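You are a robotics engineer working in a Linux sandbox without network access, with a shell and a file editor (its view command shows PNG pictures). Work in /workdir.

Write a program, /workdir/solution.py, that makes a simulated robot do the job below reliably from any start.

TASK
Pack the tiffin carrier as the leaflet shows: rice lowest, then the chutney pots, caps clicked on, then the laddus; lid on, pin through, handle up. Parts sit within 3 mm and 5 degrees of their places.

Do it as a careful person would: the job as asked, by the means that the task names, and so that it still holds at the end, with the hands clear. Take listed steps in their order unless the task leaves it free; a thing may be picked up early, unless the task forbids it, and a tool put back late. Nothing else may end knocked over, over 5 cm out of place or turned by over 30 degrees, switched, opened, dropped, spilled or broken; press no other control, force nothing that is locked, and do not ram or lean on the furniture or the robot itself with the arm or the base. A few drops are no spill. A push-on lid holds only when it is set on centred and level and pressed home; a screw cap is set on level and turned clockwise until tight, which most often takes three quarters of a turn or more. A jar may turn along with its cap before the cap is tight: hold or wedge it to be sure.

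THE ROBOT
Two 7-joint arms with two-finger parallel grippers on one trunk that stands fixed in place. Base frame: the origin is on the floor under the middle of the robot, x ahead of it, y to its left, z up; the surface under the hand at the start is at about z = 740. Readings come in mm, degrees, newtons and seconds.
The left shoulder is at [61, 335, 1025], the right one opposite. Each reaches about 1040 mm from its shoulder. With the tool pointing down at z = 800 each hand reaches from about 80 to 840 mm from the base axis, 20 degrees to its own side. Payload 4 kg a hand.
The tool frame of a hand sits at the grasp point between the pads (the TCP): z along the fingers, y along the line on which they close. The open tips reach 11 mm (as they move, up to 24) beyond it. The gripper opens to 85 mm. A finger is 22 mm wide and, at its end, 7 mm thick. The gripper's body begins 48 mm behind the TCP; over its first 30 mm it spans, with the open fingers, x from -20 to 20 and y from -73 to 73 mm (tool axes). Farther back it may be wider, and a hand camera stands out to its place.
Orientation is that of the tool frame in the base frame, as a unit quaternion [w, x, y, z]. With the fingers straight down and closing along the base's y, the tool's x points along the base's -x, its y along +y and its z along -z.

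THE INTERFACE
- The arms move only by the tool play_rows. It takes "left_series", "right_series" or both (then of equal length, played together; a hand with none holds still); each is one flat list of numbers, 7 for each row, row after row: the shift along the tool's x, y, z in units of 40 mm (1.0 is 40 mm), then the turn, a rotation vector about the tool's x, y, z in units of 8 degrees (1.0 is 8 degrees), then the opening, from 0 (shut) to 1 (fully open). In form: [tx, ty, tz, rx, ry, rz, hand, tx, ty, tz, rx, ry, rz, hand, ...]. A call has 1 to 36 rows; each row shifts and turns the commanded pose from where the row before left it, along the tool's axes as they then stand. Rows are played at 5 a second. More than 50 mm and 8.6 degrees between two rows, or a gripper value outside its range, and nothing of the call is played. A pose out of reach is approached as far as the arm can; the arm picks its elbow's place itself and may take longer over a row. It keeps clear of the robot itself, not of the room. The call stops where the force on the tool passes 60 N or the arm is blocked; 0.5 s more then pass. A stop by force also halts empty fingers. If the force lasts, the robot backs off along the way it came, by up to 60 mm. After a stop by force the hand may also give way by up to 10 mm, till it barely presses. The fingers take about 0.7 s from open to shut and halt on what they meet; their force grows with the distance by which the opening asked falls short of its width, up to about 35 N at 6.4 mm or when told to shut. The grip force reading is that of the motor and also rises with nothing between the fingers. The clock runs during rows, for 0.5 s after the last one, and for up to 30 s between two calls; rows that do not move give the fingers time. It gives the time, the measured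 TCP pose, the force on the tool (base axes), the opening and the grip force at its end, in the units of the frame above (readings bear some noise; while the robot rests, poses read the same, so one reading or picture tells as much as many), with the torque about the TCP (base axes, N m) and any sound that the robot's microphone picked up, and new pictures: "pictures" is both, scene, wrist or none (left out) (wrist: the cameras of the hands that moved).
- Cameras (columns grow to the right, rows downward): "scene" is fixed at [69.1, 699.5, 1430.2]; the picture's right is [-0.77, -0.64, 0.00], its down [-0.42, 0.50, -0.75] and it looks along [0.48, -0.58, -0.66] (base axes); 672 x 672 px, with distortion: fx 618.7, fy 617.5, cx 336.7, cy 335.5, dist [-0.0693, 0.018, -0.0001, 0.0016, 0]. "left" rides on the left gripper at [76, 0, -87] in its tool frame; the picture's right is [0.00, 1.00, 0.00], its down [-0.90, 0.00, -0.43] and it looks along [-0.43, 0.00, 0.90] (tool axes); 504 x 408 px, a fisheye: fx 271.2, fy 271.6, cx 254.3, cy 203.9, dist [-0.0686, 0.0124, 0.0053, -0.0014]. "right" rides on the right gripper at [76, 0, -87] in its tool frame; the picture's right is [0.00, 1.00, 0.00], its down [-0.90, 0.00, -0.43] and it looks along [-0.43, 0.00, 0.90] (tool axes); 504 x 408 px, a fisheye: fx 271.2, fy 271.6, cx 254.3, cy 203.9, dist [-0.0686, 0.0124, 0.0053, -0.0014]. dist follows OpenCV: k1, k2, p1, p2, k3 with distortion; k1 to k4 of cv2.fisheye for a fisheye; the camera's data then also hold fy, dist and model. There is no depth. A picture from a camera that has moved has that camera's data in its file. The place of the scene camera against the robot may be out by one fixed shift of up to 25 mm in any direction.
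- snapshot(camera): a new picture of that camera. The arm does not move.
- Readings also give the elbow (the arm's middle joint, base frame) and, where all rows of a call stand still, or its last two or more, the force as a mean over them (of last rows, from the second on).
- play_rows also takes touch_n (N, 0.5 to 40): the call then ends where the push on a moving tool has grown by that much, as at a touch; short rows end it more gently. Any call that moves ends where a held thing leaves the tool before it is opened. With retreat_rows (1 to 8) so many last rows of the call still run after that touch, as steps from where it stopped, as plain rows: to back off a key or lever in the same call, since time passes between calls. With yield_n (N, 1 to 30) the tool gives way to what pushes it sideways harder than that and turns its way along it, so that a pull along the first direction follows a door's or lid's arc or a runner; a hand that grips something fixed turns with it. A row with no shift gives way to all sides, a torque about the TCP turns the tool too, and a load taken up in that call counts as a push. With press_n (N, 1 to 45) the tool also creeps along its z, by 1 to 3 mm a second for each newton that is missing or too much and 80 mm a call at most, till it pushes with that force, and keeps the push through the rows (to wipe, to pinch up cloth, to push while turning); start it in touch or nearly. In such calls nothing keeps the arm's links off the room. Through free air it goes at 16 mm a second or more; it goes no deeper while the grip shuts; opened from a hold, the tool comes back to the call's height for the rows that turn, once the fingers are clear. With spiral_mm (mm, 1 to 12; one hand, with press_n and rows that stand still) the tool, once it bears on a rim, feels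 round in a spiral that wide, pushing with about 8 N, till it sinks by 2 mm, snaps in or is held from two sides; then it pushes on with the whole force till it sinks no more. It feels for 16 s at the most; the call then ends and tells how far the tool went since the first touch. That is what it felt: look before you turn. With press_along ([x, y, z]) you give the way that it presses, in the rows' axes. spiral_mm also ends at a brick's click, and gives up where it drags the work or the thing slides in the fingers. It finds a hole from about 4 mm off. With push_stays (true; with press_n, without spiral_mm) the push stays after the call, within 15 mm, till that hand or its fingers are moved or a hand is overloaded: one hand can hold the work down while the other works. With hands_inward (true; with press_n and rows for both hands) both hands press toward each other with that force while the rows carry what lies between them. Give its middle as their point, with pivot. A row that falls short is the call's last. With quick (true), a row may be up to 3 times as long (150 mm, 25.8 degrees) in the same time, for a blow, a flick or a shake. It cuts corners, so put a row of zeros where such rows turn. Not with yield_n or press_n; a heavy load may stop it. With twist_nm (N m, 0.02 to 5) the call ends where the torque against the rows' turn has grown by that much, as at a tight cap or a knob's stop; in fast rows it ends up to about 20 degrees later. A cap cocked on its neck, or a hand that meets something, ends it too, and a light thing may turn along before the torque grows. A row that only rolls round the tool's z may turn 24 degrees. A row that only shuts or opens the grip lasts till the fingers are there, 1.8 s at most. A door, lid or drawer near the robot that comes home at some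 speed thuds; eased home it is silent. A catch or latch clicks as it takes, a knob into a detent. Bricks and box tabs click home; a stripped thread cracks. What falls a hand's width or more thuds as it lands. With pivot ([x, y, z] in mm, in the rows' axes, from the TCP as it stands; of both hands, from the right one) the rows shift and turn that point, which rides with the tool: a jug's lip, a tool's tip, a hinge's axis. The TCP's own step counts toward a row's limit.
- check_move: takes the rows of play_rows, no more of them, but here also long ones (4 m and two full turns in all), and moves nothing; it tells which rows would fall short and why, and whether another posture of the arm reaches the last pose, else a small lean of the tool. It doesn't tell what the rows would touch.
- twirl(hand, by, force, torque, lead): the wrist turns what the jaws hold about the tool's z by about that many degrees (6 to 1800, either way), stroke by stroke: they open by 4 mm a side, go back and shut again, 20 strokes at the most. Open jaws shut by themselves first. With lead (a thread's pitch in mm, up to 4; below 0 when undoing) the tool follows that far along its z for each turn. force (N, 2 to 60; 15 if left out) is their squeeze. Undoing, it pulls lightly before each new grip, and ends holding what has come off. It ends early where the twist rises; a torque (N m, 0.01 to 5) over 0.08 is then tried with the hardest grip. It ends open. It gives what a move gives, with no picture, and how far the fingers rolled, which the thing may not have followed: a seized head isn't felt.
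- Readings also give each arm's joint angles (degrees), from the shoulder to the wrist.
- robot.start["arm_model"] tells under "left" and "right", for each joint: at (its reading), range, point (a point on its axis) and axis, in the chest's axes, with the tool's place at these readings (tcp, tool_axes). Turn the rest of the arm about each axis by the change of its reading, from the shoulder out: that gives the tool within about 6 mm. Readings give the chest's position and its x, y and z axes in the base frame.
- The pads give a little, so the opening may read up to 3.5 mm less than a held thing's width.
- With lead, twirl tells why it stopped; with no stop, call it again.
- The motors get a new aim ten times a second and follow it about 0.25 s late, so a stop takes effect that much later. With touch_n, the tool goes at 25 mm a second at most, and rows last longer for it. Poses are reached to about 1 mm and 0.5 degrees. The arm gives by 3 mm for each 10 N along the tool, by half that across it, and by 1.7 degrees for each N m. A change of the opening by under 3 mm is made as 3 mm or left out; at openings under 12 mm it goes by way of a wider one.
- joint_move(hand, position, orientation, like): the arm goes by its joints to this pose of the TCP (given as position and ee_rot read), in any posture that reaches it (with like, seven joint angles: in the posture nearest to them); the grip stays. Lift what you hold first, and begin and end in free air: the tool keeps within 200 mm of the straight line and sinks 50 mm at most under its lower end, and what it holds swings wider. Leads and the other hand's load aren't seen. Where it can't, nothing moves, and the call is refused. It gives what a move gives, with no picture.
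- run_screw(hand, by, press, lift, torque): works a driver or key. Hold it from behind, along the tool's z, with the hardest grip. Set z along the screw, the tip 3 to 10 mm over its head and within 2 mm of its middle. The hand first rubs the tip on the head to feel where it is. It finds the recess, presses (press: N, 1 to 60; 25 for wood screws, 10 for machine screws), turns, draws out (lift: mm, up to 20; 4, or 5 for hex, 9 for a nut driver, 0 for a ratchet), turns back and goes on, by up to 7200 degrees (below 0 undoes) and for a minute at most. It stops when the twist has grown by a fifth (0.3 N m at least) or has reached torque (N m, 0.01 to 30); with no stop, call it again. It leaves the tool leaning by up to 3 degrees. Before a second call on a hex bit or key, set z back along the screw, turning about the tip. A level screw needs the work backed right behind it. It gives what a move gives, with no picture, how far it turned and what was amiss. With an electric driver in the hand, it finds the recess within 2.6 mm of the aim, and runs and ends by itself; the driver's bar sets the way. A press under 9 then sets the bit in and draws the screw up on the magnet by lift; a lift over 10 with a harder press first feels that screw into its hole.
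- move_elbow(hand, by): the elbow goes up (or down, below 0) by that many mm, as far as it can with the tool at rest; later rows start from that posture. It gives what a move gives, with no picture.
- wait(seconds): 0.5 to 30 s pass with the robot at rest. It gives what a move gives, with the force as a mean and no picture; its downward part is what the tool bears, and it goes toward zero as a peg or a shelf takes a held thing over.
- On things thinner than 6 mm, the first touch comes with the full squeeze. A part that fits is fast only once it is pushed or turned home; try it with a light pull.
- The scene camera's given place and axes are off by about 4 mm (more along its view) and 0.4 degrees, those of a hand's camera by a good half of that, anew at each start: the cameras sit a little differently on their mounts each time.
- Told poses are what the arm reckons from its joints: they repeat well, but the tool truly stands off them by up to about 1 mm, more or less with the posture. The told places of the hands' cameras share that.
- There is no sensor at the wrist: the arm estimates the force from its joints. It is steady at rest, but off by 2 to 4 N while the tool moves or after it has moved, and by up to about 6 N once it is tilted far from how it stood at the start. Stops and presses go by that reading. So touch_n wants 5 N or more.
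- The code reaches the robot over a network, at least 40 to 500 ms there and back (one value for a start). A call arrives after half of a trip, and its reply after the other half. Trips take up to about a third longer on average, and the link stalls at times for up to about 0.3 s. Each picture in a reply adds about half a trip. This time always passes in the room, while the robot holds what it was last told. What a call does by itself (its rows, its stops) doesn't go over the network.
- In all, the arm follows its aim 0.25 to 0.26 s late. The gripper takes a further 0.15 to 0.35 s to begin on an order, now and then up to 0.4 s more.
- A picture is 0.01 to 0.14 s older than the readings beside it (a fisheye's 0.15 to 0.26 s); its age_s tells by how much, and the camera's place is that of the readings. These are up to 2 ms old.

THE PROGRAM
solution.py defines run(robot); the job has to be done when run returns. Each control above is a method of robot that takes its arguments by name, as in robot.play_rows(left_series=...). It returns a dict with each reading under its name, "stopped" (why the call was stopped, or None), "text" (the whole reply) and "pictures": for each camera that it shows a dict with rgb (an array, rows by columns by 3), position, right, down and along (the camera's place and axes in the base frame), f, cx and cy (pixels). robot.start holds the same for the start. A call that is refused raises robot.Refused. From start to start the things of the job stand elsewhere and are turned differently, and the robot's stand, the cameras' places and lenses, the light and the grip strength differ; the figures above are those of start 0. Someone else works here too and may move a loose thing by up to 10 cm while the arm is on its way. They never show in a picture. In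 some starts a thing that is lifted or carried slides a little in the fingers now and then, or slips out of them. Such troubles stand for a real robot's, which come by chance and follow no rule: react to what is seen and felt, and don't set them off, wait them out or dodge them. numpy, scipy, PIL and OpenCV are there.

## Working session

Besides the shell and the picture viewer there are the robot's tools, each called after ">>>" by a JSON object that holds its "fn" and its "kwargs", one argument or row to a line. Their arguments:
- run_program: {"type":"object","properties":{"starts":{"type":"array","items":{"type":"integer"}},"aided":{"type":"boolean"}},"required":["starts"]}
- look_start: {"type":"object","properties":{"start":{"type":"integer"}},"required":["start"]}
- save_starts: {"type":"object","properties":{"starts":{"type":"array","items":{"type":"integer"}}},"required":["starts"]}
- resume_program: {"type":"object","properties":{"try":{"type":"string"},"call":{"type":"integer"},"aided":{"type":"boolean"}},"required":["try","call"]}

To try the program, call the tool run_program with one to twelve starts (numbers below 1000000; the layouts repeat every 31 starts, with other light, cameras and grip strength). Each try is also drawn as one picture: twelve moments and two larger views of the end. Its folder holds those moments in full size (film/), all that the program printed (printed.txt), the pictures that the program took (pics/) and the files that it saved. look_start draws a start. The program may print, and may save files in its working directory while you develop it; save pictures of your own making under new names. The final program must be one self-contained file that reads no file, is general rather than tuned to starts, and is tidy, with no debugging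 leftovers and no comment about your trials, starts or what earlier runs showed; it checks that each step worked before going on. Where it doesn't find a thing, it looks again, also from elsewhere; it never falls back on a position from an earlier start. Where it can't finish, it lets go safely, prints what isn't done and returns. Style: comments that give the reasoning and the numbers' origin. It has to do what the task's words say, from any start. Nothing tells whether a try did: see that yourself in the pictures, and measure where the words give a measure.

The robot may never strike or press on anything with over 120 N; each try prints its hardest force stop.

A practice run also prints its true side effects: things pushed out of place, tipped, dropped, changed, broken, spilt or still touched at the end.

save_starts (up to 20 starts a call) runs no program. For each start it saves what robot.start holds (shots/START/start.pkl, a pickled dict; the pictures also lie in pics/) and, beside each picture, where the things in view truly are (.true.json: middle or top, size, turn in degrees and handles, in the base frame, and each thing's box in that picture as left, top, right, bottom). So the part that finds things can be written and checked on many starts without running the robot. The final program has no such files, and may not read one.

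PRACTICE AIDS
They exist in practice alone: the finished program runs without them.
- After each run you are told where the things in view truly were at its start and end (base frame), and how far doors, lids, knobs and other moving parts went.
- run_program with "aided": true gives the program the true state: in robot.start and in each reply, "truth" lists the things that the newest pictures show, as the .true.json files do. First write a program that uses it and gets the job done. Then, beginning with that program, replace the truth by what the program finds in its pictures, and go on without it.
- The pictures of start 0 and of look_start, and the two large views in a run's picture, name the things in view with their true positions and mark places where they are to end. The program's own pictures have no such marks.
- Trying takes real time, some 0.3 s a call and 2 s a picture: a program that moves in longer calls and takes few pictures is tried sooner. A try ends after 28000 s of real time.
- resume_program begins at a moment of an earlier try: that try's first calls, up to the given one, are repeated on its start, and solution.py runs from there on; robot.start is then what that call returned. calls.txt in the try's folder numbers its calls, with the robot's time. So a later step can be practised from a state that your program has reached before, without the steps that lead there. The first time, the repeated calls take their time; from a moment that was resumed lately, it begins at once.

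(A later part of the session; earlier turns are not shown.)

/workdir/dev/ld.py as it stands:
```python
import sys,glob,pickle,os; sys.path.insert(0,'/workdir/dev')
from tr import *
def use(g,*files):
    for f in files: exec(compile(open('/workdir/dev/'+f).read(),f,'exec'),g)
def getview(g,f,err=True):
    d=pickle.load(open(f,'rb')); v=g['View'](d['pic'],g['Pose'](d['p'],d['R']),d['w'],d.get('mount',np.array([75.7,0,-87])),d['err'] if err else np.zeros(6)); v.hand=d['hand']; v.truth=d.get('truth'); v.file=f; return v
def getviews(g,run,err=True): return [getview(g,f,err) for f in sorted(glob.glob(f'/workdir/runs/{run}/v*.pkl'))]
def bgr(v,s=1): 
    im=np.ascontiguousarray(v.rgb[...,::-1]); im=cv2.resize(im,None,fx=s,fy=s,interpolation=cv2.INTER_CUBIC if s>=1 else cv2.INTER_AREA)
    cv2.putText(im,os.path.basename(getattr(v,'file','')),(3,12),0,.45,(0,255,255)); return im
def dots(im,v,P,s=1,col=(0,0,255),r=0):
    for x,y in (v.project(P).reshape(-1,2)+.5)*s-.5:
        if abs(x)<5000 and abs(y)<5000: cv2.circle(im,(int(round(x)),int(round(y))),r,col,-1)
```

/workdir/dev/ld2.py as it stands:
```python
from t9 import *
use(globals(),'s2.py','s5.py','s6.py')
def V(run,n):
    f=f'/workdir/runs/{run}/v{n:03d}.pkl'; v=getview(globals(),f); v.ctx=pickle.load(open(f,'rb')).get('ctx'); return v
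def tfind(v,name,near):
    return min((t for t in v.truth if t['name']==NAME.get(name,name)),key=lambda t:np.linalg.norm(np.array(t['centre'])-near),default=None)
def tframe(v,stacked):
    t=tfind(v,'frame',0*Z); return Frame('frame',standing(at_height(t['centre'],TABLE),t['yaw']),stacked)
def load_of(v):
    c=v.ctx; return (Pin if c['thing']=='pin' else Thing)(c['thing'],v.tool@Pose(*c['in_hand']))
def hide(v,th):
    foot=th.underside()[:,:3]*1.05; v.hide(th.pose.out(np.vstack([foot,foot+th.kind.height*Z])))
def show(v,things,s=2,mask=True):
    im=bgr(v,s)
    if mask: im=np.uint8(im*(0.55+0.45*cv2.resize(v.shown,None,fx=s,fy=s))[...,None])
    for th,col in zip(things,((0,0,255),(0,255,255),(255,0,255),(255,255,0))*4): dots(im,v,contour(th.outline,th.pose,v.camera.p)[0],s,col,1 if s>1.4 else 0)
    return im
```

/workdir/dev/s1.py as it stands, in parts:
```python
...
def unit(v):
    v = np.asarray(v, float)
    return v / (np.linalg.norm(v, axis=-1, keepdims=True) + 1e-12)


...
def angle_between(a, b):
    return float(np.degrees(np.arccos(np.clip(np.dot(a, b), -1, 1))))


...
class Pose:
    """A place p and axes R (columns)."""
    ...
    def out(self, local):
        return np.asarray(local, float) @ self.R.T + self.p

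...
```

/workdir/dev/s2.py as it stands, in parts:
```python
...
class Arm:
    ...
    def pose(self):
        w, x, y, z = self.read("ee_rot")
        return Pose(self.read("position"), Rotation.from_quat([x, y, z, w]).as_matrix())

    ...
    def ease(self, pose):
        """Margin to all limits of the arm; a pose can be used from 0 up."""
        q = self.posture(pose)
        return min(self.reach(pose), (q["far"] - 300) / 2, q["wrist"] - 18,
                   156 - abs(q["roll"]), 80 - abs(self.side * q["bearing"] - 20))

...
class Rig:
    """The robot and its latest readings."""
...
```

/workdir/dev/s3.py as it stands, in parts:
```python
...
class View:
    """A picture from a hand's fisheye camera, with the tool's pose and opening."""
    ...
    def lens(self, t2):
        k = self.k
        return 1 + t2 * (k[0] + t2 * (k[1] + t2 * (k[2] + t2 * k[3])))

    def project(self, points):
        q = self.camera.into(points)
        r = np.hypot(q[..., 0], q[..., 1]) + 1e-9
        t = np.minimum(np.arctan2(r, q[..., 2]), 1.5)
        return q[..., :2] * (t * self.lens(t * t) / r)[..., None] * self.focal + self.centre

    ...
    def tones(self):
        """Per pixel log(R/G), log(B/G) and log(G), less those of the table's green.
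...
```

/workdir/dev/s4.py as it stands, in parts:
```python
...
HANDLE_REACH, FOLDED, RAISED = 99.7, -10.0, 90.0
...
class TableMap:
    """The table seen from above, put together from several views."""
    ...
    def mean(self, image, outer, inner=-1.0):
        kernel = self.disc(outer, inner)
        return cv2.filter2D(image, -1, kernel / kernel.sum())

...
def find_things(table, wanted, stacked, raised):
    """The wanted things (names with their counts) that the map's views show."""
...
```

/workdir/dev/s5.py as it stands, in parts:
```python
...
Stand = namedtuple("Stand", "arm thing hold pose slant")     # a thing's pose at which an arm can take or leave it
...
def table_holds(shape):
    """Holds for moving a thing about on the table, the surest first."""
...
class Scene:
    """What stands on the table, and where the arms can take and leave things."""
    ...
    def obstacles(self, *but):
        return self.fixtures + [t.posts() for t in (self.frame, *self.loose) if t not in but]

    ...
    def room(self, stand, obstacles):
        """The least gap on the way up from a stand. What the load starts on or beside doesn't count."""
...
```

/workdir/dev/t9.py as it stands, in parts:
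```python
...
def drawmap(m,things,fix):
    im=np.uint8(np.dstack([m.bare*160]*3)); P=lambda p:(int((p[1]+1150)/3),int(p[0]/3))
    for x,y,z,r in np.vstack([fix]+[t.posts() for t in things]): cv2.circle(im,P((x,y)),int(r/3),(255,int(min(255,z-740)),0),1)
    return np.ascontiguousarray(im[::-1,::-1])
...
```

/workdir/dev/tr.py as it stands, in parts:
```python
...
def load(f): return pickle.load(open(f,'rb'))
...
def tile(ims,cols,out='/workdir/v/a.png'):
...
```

View /workdir/v/a.png

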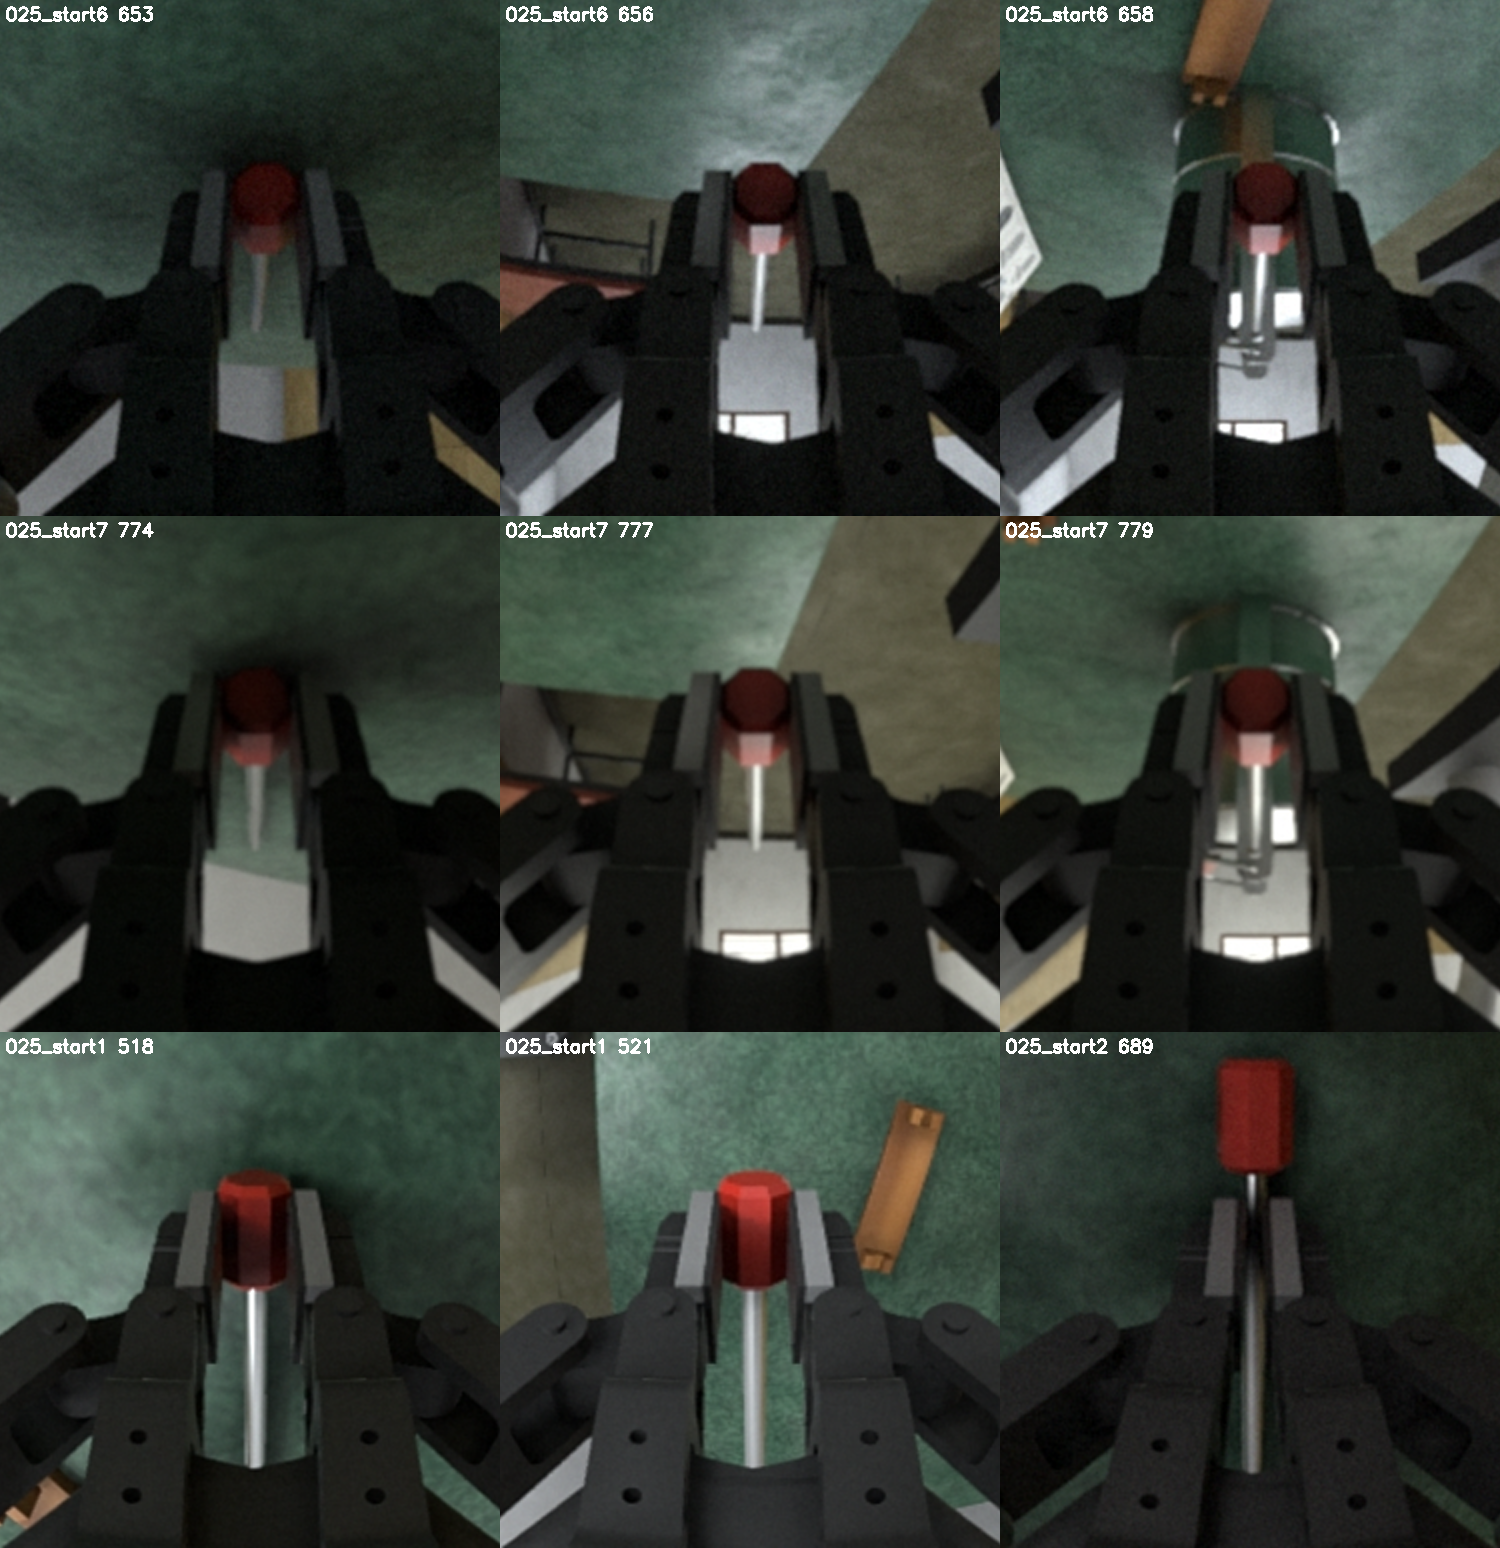

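```bash
cd /workdir/dev && cat > t23.py <<'EOF'
from ld2 import *
import glob,os
ims=[]
for s in (1,2,3,6,7):
    run=f'025_start{s}'
    ref=None
    for f in sorted(glob.glob(f'/workdir/runs/{run}/v*.pkl'),key=lambda f:int(os.path.basename(f)[1:-4])):
        n=int(os.path.basename(f)[1:-4])
        if n<500: continue
        d=pickle.load(open(f,'rb')); c=d['ctx']
        if c['thing']!='pin' or c['in_hand'] is None: continue
        v=V(run,n)
        if 'close' in c['who']: ref=Pose(*c['in_hand']); print(f'\ns{s}',end=' ')
        a=(v.tool@ref).out(np.array([[x,0,z] for x in (-12.5,12.5) for z in (-8,8)])); px=v.project(a)
        col=int(round(px[:,0].mean())); r0,r1=px[:,1].min(),px[:,1].max()
        rows=np.arange(int(r0)-25,int(r1)+25)
        t=v.tones[rows][:,col-12:col+13]
        red=(t[...,0]+0.5*t[...,1]>0.62)
        prof=np.convolve(red.mean(1),np.ones(3)/3,'same')>0.25
        mid=len(rows)//2
        idx=np.where(prof)[0]
        print(f"{rows[idx[0]]-r0:.0f},{rows[idx[-1]]-r1:.0f}" if len(idx) else '-',end=' | ')
        if len(ims)<60: ims.append(cv2.resize(np.hstack([v.rgb[rows][:,col-12:col+13][...,::-1],np.uint8(np.dstack([red]*3)*255)]),None,fx=2.5,fy=2.5))
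tile(ims,15)
EOF
python t23.py
```

```text
s1 0,-1 | 0,-0 | 0,-1 | 
s1 0,-1 | 1,19 | 0,-3 | 2,-4 | 
s2 1,2 | 
s3 0,0 | 2,20 | -1,-1 | 1,-0 | 
s3 3,0 | 4,22 | 3,1 | 3,1 | 
s3 3,-0 | 
s3 2,-1 | 3,22 | 2,-2 | 2,-5 | 
s3 2,-1 | 4,20 | 3,1 | 2,-1 | 
s3 1,-1 | 4,24 | 2,0 | 2,-1 | 
s3 2,-0 | 3,23 | 2,-1 | 3,-2 | 
s6 1,-1 | 1,-1 | 1,-0 | 
s6 1,-0 | 2,-5 | 2,-4 | 1,-4 | 2,-5 | 2,-5 | 2,-2 | 2,24 | 2,22 | 
s7 5,0 | 
s7 6,-0 | 7,-0 | 6,0 | 
s7 1,-2 | 2,-2 | 2,-4 | 
```

View /workdir/v/a.png

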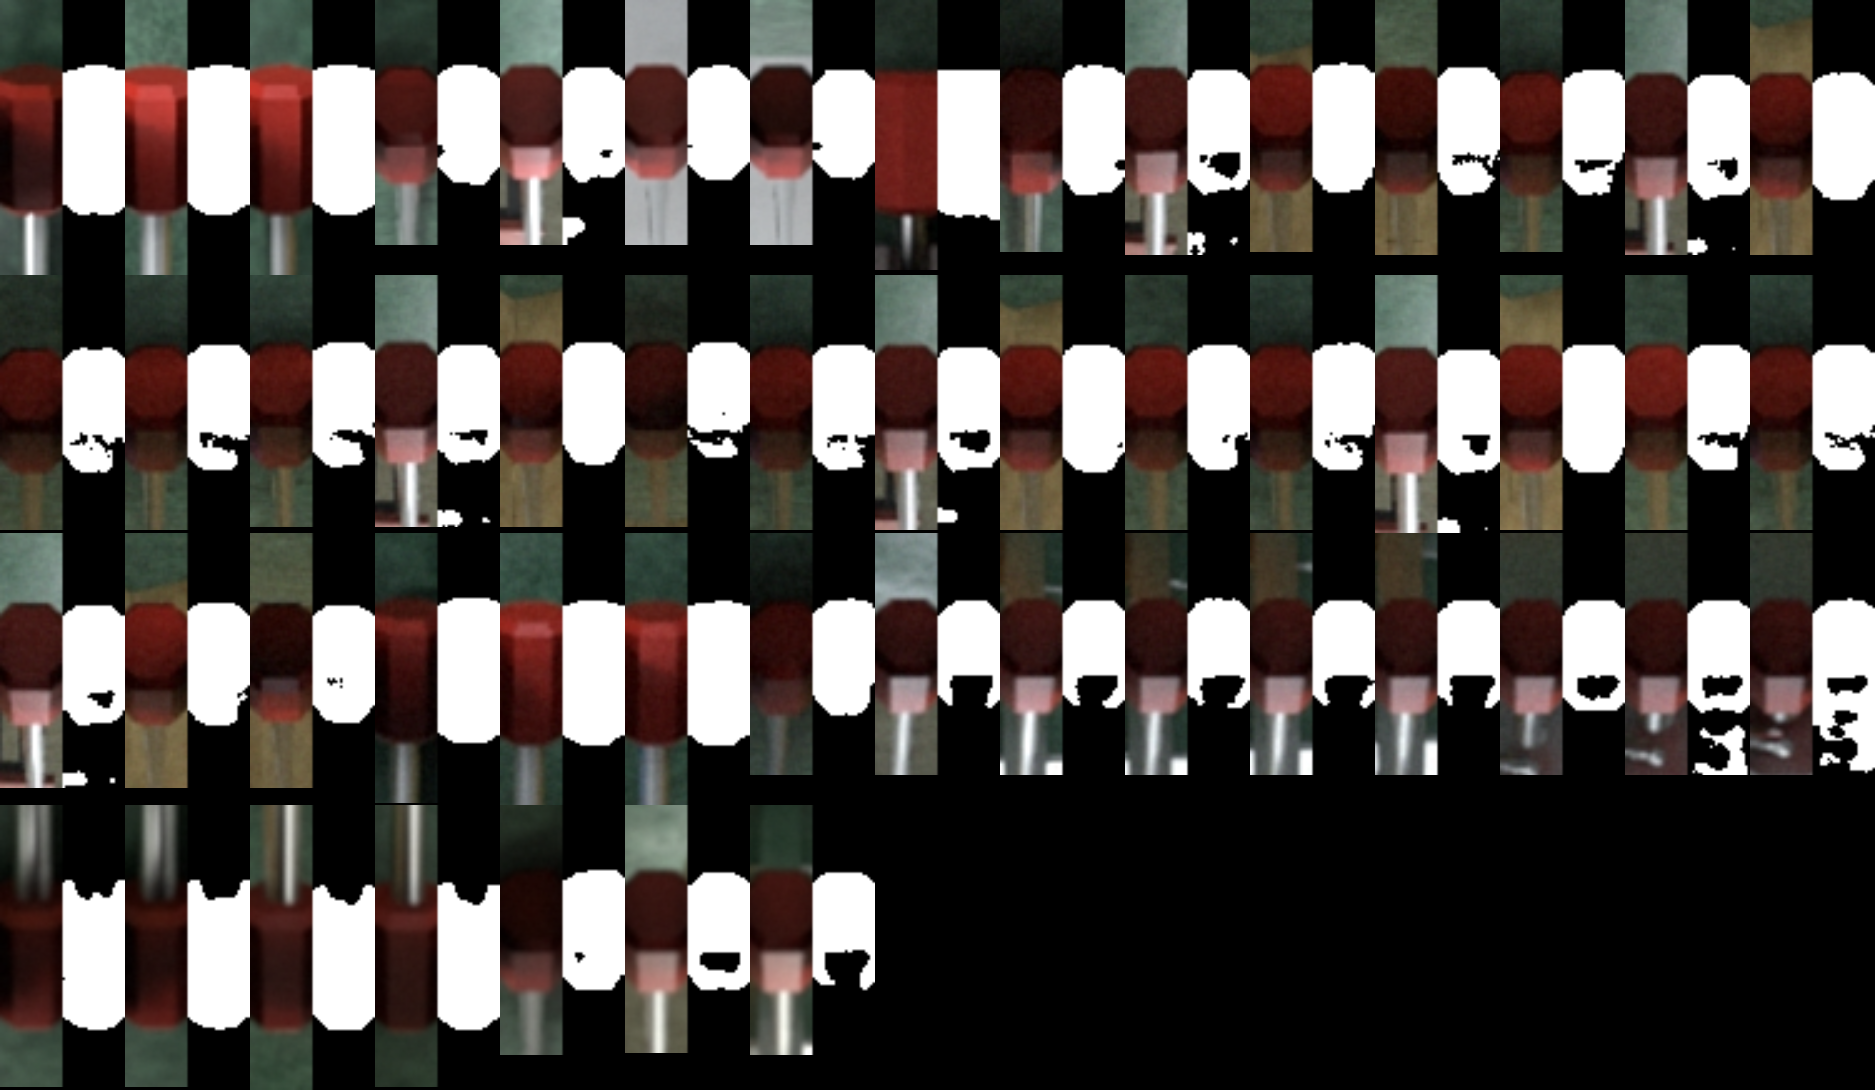

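```bash
cd /workdir/dev && cat t9.py | head -30; cat sim.py | head -45
```

```text
from ld import *
use(globals(),'s1.py','s3.py','s4.py')
import time
np.set_printoptions(precision=1,suppress=True,linewidth=170)
NAME={'frame':'tiffin frame','tier':'tiffin tier','lid':'tiffin lid','cap':'blue pot cap','pin':'locking pin','red pot':'chutney pot','green pot':'chutney pot','white pot':'chutney pot'}
def tr_things(vs):
    out=[]
    for v in vs[::-1]:
        for t in v.truth or []:
            if not any(o['name']==t['name'] and apart(o['centre'],t['centre'])<5 for o in out): out.append(t)
    return out
def err(th,T):
    c=th.pose.out((91.5,0,0)) if th.name=='pin' else th.pose.p
    t=min((t for t in T if t['name']==NAME.get(th.name,th.name)),key=lambda t:apart(t['centre'],c),default=None)
    if t is None: return 'notruth'
    s=f"{apart(t['centre'],c):.1f}"
    if th.name=='frame': s+=f"/{wrap(th.pose.yaw-t['yaw']):.1f}d"
    if th.name=='pin': s+=f"/{wrap(th.pose.yaw+180-t['yaw']):.1f}d z{th.pose.p[2]-TABLE:.1f},{th.pose.out((195,0,0))[2]-TABLE:.1f} dz{c[2]-t['centre'][2]:.1f}"
    return s
def drawmap(m,things,fix):
    im=np.uint8(np.dstack([m.bare*160]*3)); P=lambda p:(int((p[1]+1150)/3),int(p[0]/3))
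    for x,y,z,r in np.vstack([fix]+[t.posts() for t in things]): cv2.circle(im,P((x,y)),int(r/3),(255,int(min(255,z-740)),0),1)
    return np.ascontiguousarray(im[::-1,::-1])
if __name__=='__main__':
  ims=[]
  for s in (2,11,13,17,10,22):
    vs=getviews(globals(),f'020_start{s}'); T=tr_things(vs)
    for h in('left','right'):
        w=[v for v in vs if v.hand==h]
        if calibrate(w[:-2]) is None: print('no cal',h)
from t9 import *
use(globals(),'s2.py','s5.py','s6.py')
import sys,copy
class Bot:
    start={'chest position':[0,0,1024.5],'arm_model':{h:{'point':[[61,335*k,-128],[60,330*k,0]]} for h,k in(('left',1),('right',-1))}}
def load_scene(run):
    f=f'/workdir/dev/cache/{run}.pkl'
    if not os.path.exists(f):
        vs=getviews(globals(),run); ok=[]
        for h in('left','right'):
            w=[v for v in vs if v.hand==h and v.tool.p[2]>950]
            if calibrate(w) is not None: ok+=w
        m=TableMap(ok); th=find_things(m,{k:v.count for k,v in KINDS.items()},0); m.rp=m.rest_posts(th); m.lp=m.leaflet_posts(); hands={v.hand for v in ok}; m.views=[]; m.levels={}
        pickle.dump((m,th,hands),open(f,'wb'))
    m,th,hands=pickle.load(open(f,'rb')); m.rest_posts=lambda t:m.rp; m.leaflet_posts=lambda:m.lp
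    return m,th,hands
class FakeCarry:
    def __init__(s,job,st): s.job,s.st=job,st; st.thing.pose=st.pose
    def d(s,st):
        R=(st.pose@st.hold.tool).R
        return f"{st.arm.name[0]}{angle_between(R[:,2],-Z):.0f}{'s' if st.slant else ''}r{s.job.scene.room(st,s.job.scene.obstacles(st.thing)):.0f}"
    def leave(s,to):
        print(f"[MOVE {s.st.thing.name} {s.d(s.st)} {s.st.pose.p[:2].round()}->{to.pose.p[:2].round()} {s.d(to)}"+(f" by {wrap(to.pose.yaw-s.st.pose.yaw):.0f}" if s.st.thing.shape=='frame' else '')+']',end=' '); s.st.thing.pose=to.pose
    def pack(s,f): print(s.st.thing.name[:3]+':'+s.d(s.st),end=' ')
    thread=pack
class Sim(Job):
    def use(s,a): return a
    def take(s,st): return FakeCarry(s,st)
    def inspect(s,a): pass
def simulate(m,th,hands,tag):
    j=Sim(Bot); j.arms=[a for a in j.arms if a.name in hands]; j.scene=Scene(m,th,j.arms); t0=time.time()
    for a in j.arms: a.mount=np.array([76,0,-87.]); a.travel=lambda *a,**k:None; a.look=lambda:None
    for t in th:
        if t.shape=='pin': t.locate=lambda v:True
    print(tag,end=': ')
    try:
        j.prepare()
        while j.done<15: j.step()
        print('H',[a.name[0] for a,R in handle_ways(j.arms,j.scene.frame.pose)][:1],end='')
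    except Trouble as e: print('TROUBLE',e,end='')
    print(f' {time.time()-t0:.0f}s',flush=True)
    return j
if __name__=='__main__':
    os.makedirs('/workdir/dev/cache',exist_ok=True)
    for run in sys.argv[1:]: simulate(*load_scene(run),run)
```

```bash
cd /workdir/dev && cat > ld3.py <<'EOF'
from ld2 import *
import glob,os
class Bot:
    start={'chest position':[0,0,1024.5],'arm_model':{h:{'point':[[61,335*k,-128],[60,330*k,0]]} for h,k in(('left',1),('right',-1))}}
def nums(run): return sorted(int(os.path.basename(f)[1:-4]) for f in glob.glob(f'/workdir/runs/{run}/v*.pkl'))
def survey_views(run,a,b):
    vs=[V(run,n) for n in nums(run) if a<=n<=b]
    return [v for v in vs if 'sweep' in v.ctx['who']]
def rig():
    r=Rig(Bot)
    for a in r.arms: a.mount=np.array([76,0,-87.])
    return r
EOF
cat > t24.py <<'EOF'
from ld3 import *
vs=survey_views('025_start2',691,723); m=TableMap(vs); th=find_things(m,Counter(['frame','pin']),4,FOLDED)
r=rig(); sc=Scene(m,th,list(r.arms),0); pin=sc.loose[0]; print(pin.pose.p,pin.pose.yaw,pin.is_flat)
for i,h in enumerate(table_holds('pin')):
    for a in r.arms:
        e=a.ease(pin.pose@h.tool)
        if e>-6: print(i,a.name,'ease%.0f'%e,'along%.0f'%h.tool.p[0],'lean%.0f'%angle_between((pin.pose@h.tool).R[:,2],-Z),[[round(sc.room(Stand(a,pin,h,pin.pose,s),[o])) for o in sc.obstacles(pin)] for s in (False,True)])
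im=drawmap(m,th,np.vstack(sc.fixtures)); tile([im,bgr(vs[-4],1)],2)
EOF
python t24.py
```

```text
[785.9  -2.9 748.3] -93.2669368796543 True
11 right ease-1 along13 lean40 [[20, 20, 8], [20, 20, 12]]
12 right ease-1 along13 lean40 [[20, 20, 8], [20, 20, 12]]
23 right ease-0 along83 lean25 [[20, 20, 20], [20, 20, 20]]
24 right ease-0 along83 lean25 [[20, 20, 20], [20, 20, 20]]
26 right ease11 along35 lean18 [[20, 20, 2], [20, 20, 2]]
28 left ease-4 along24 lean18 [[20, -4, 2], [20, -4, 2]]
30 left ease-4 along24 lean18 [[20, -1, 1], [20, -1, 1]]
32 right ease11 along35 lean18 [[20, 20, 3], [20, 20, 3]]
35 right ease6 along29 lean15 [[20, 12, -6], [20, 12, -6]]
37 right ease6 along29 lean15 [[20, 20, -6], [20, 20, -6]]
39 right ease23 along29 lean22 [[20, 20, -28], [20, 20, -28]]
39 left ease11 along29 lean22 [[20, 20, -28], [20, 20, -28]]
41 right ease23 along29 lean22 [[20, 20, -28], [20, 20, -28]]
41 left ease11 along29 lean22 [[20, 20, -28], [20, 20, -28]]
```

View /workdir/v/a.png

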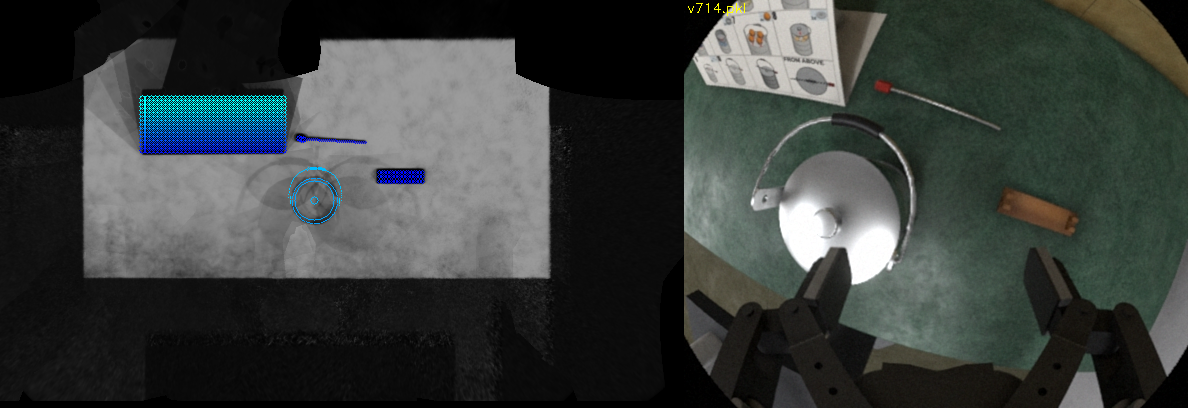

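```bash
cd /workdir && ls shots/0/ shots/0/pics start0/pics; python - <<'EOF'
import json,glob
d=json.load(open(sorted(glob.glob('/workdir/shots/0/pics/*scene*.true.json'))[0]))
d=d if isinstance(d,list) else d.get('things',d)
print({t['name'] for t in d}); print([t for t in d if 'pin' in t['name']])
EOF
cd dev; cat > t22.py <<'EOF'
from ld2 import *
ims=[]
for run,n in (('025_start6',675),('025_start6',686)):
    v=V(run,n); ims.append(bgr(v,3)[250:900,350:1150])
im=cv2.imread('/workdir/start0/pics/000_scene.png'); ims.append(cv2.resize(im[130:400,0:400],None,fx=3,fy=3,interpolation=cv2.INTER_CUBIC))
tile(ims,2)
EOF
python t22.py
```

```text
shots/0/:
pics
start.pkl

shots/0/pics:
000_left.json
000_left.png
000_left.true.json
000_right.json
000_right.png
000_right.true.json
000_scene.json
000_scene.png
000_scene.true.json

start0/pics:
000_left.json
000_left.png
000_right.json
000_right.png
000_scene.json
000_scene.png
{'rice tier', 'tiffin tier', 'tiffin lid', 'chutney pot', 'locking pin', 'blue pot cap', 'laddu', 'tiffin frame'}
[{'name': 'locking pin', 'centre': [832.0, -250.0, 746.0], 'size': [208.0, 17.0, 17.0], 'yaw': 166.0, 'tilt': 95, 'foot_top_z': [734.0, 758.0], 'box': [325, 182, 385, 221]}]
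```

View /workdir/v/a.png

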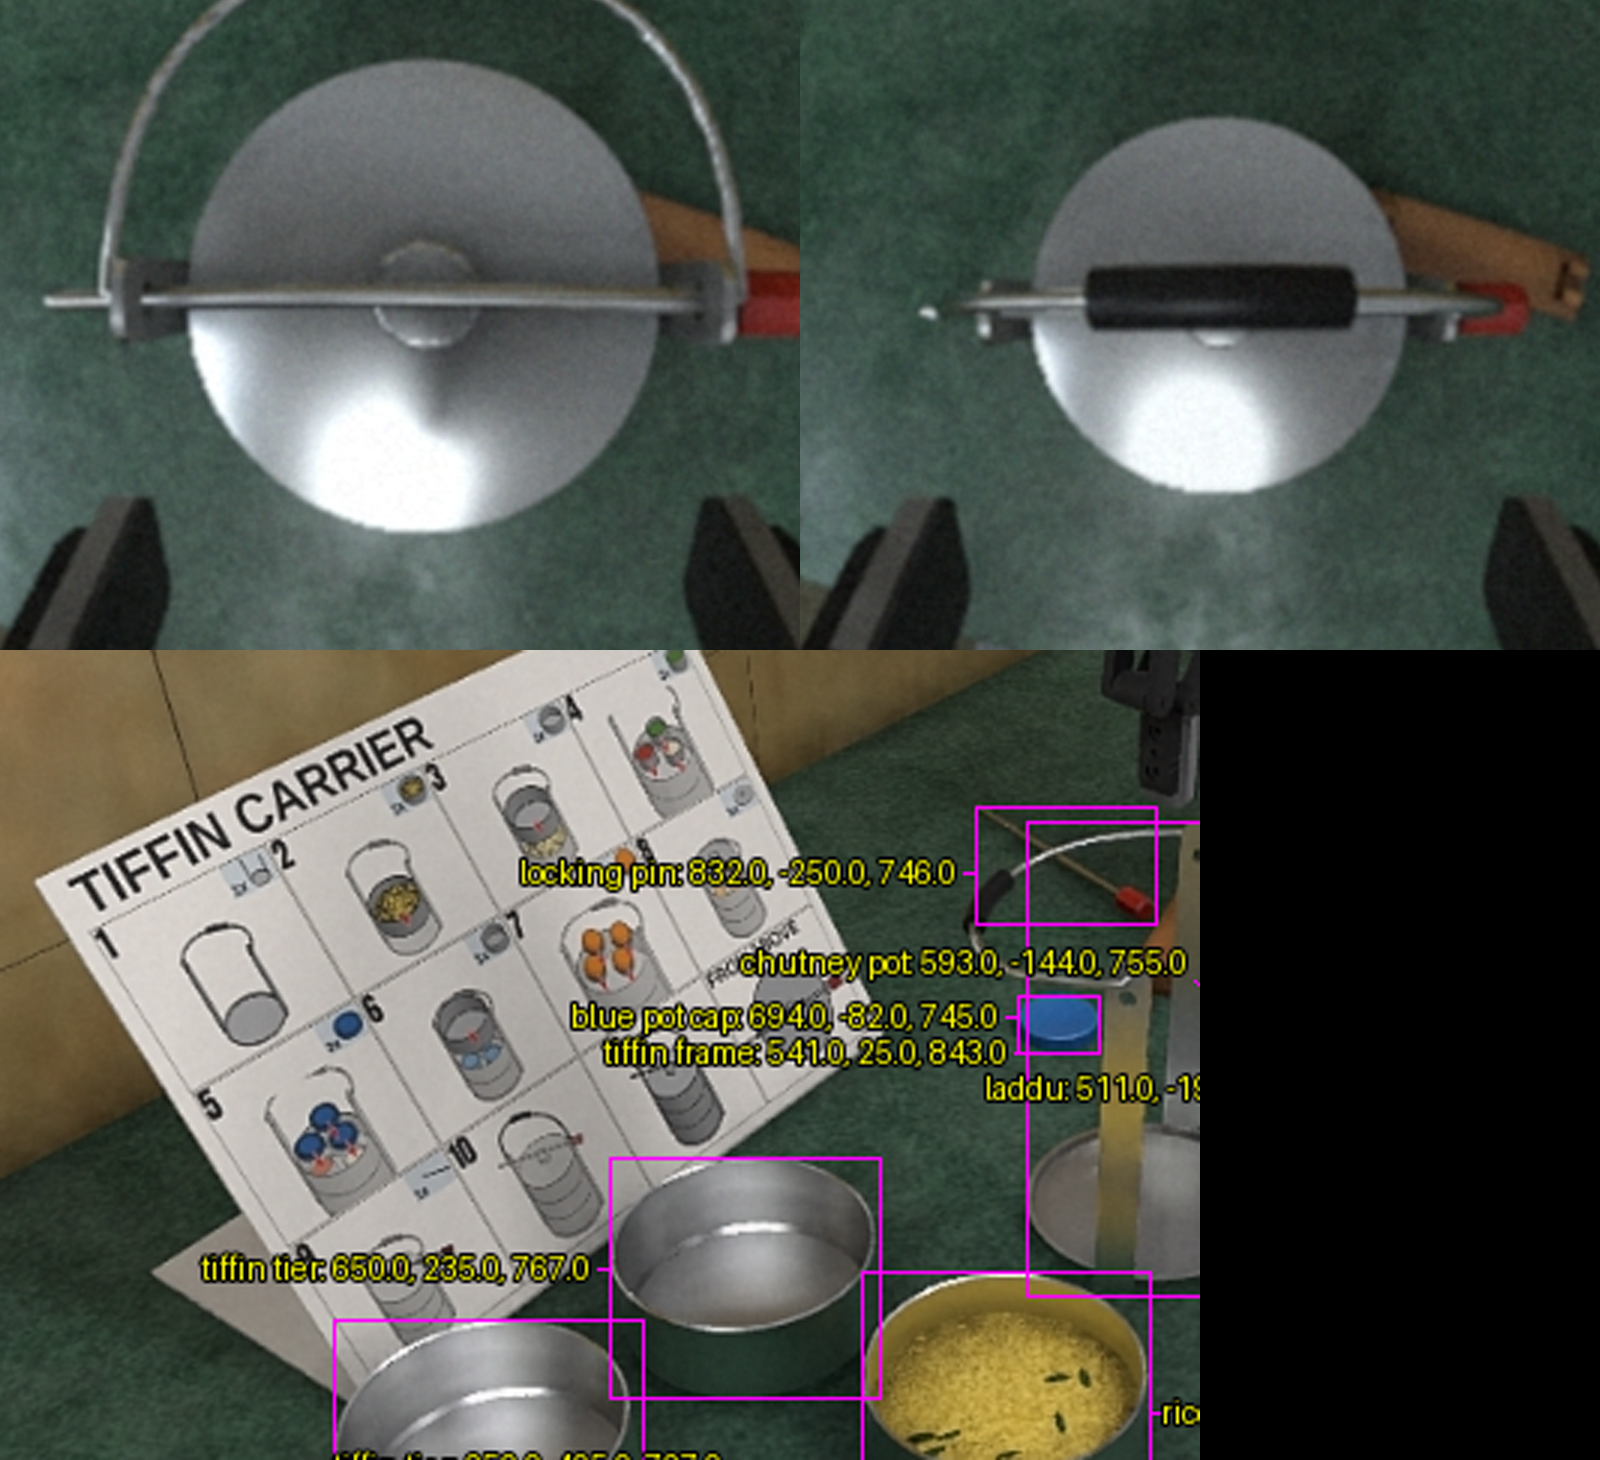

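```bash
cd /workdir && ls runs | head -20; ls runs/00[1-5]*/ | head -60; ls v/ | head -30
```

```text
003_start5
004_start0
005_start0
006_start0
007_start0
008_start0
009_start0
009_start25
009_start4
010_start1
011_start1
012_start1
013_start1
014_start1
015_start1
016_start1
017_start1
018_start1
019_start1
020_start10
runs/003_start5/:
pics

runs/004_start0/:
calls.txt
film
film.png
leaf0.pkl
leaf1.pkl
leaf2.pkl
pics
printed.txt
sc.pkl
solution.py

runs/005_start0/:
c4.pkl
c4b.pkl
c5.pkl
c7.pkl
c7b.pkl
c9.pkl
calls.txt
cf.pkl
film
film.png
pics
printed.txt
solution.py
a.png
b.png
c.png
```

```bash
cd /workdir/dev && ls ../runs/005_start0/pics; cat > t22.py <<'EOF'
from ld2 import *
ims=[]
for n in ('cf','c9'):
    d=pickle.load(open(f'/workdir/runs/005_start0/{n}.pkl','rb')); print(type(d),list(d)[:12])
    p=d.get('pic',d); im=np.ascontiguousarray(p['rgb'][...,::-1]); ims.append(cv2.resize(im,None,fx=1.8,fy=1.8,interpolation=cv2.INTER_CUBIC))
tile(ims,2)
EOF
python t22.py
```

```text
000_left.json
000_left.png
000_right.json
000_right.png
000_scene.json
000_scene.png
005_left.json
005_left.png
008_left.json
008_left.png
010_left.json
010_left.png
012_left.json
012_left.png
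015_left.json
015_left.png
017_left.json
017_left.png
020_left.json
020_left.png
<class 'dict'> ['position', 'right', 'down', 'along', 'f', 'cx', 'cy', 'fy', 'dist', 'model', 'age_s', 'rgb']
<class 'dict'> ['position', 'right', 'down', 'along', 'f', 'cx', 'cy', 'fy', 'dist', 'model', 'age_s', 'rgb']
```

View /workdir/v/a.png

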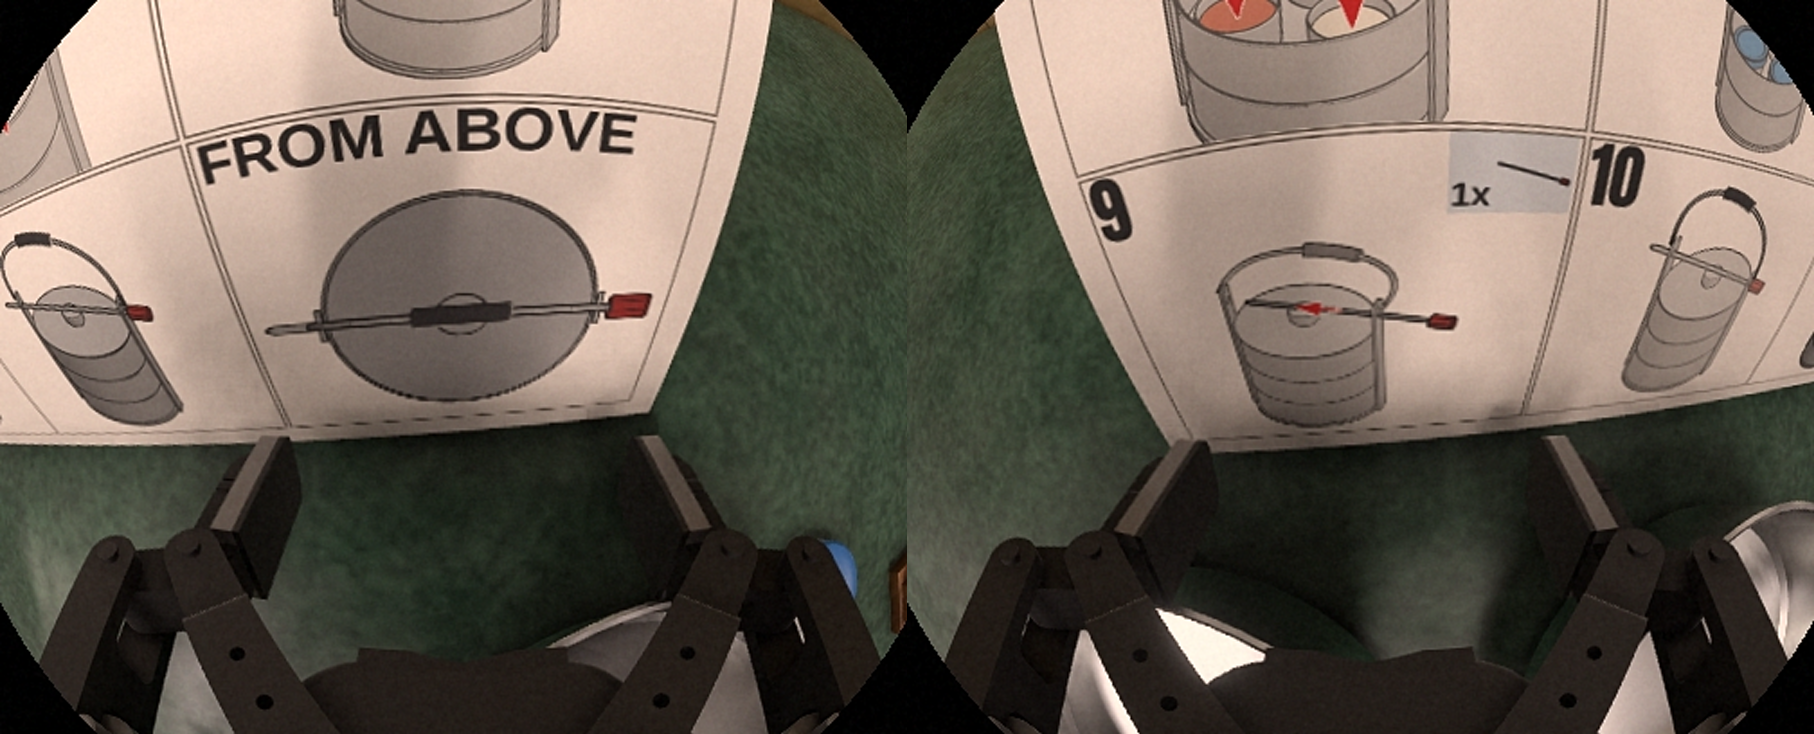

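```bash
cd /workdir/dev && cat > t22.py <<'EOF'
from ld2 import *
p=pickle.load(open('/workdir/runs/005_start0/cf.pkl','rb'))
v=View(p,Pose(p['position']),85,np.zeros(3),np.zeros(6))
def rays(px):
    d=(np.array(px,float)-v.centre)/v.focal; t=b=np.linalg.norm(d,axis=-1)
    for _ in range(8): t=b/v.lens(t*t)
    return np.concatenate([d*(np.sin(t)/b)[:,None],np.cos(t)[:,None]],1)@v.camera.R.T
c=rays(np.array([(184,142),(715,122),(632,400),(287,426)])/1.8)
a=unit(np.cross(np.cross(c[0],c[1]),np.cross(c[3],c[2]))); b=unit(np.cross(np.cross(c[0],c[3]),np.cross(c[1],c[2])))
print(angle_between(a,b)); n=unit(np.cross(a,b)); mid=rays(np.array([(460,310)])/1.8)[0]; o=mid/abs(mid@n)*100
a*=np.sign(a@(c[1]-c[0])); b=np.cross(n,a); b*=np.sign(b@(c[3]-c[0]))
u,w=np.meshgrid(np.linspace(-50,50,1600),np.linspace(-12,12,384))
im=cv2.remap(v.rgb,np.float32(v.project(v.camera.p+o+u[...,None]*a+w[...,None]*b)),None,cv2.INTER_CUBIC)[...,::-1].copy()
for x in range(0,1600,50): cv2.line(im,(x,0),(x,12+12*(x%100==0)),(0,0,255)); x%100 or cv2.putText(im,str(x),(x-15,40),0,0.5,(0,0,255))
tile([im],1)
EOF
python t22.py
```

```text
90.20271105310907
```

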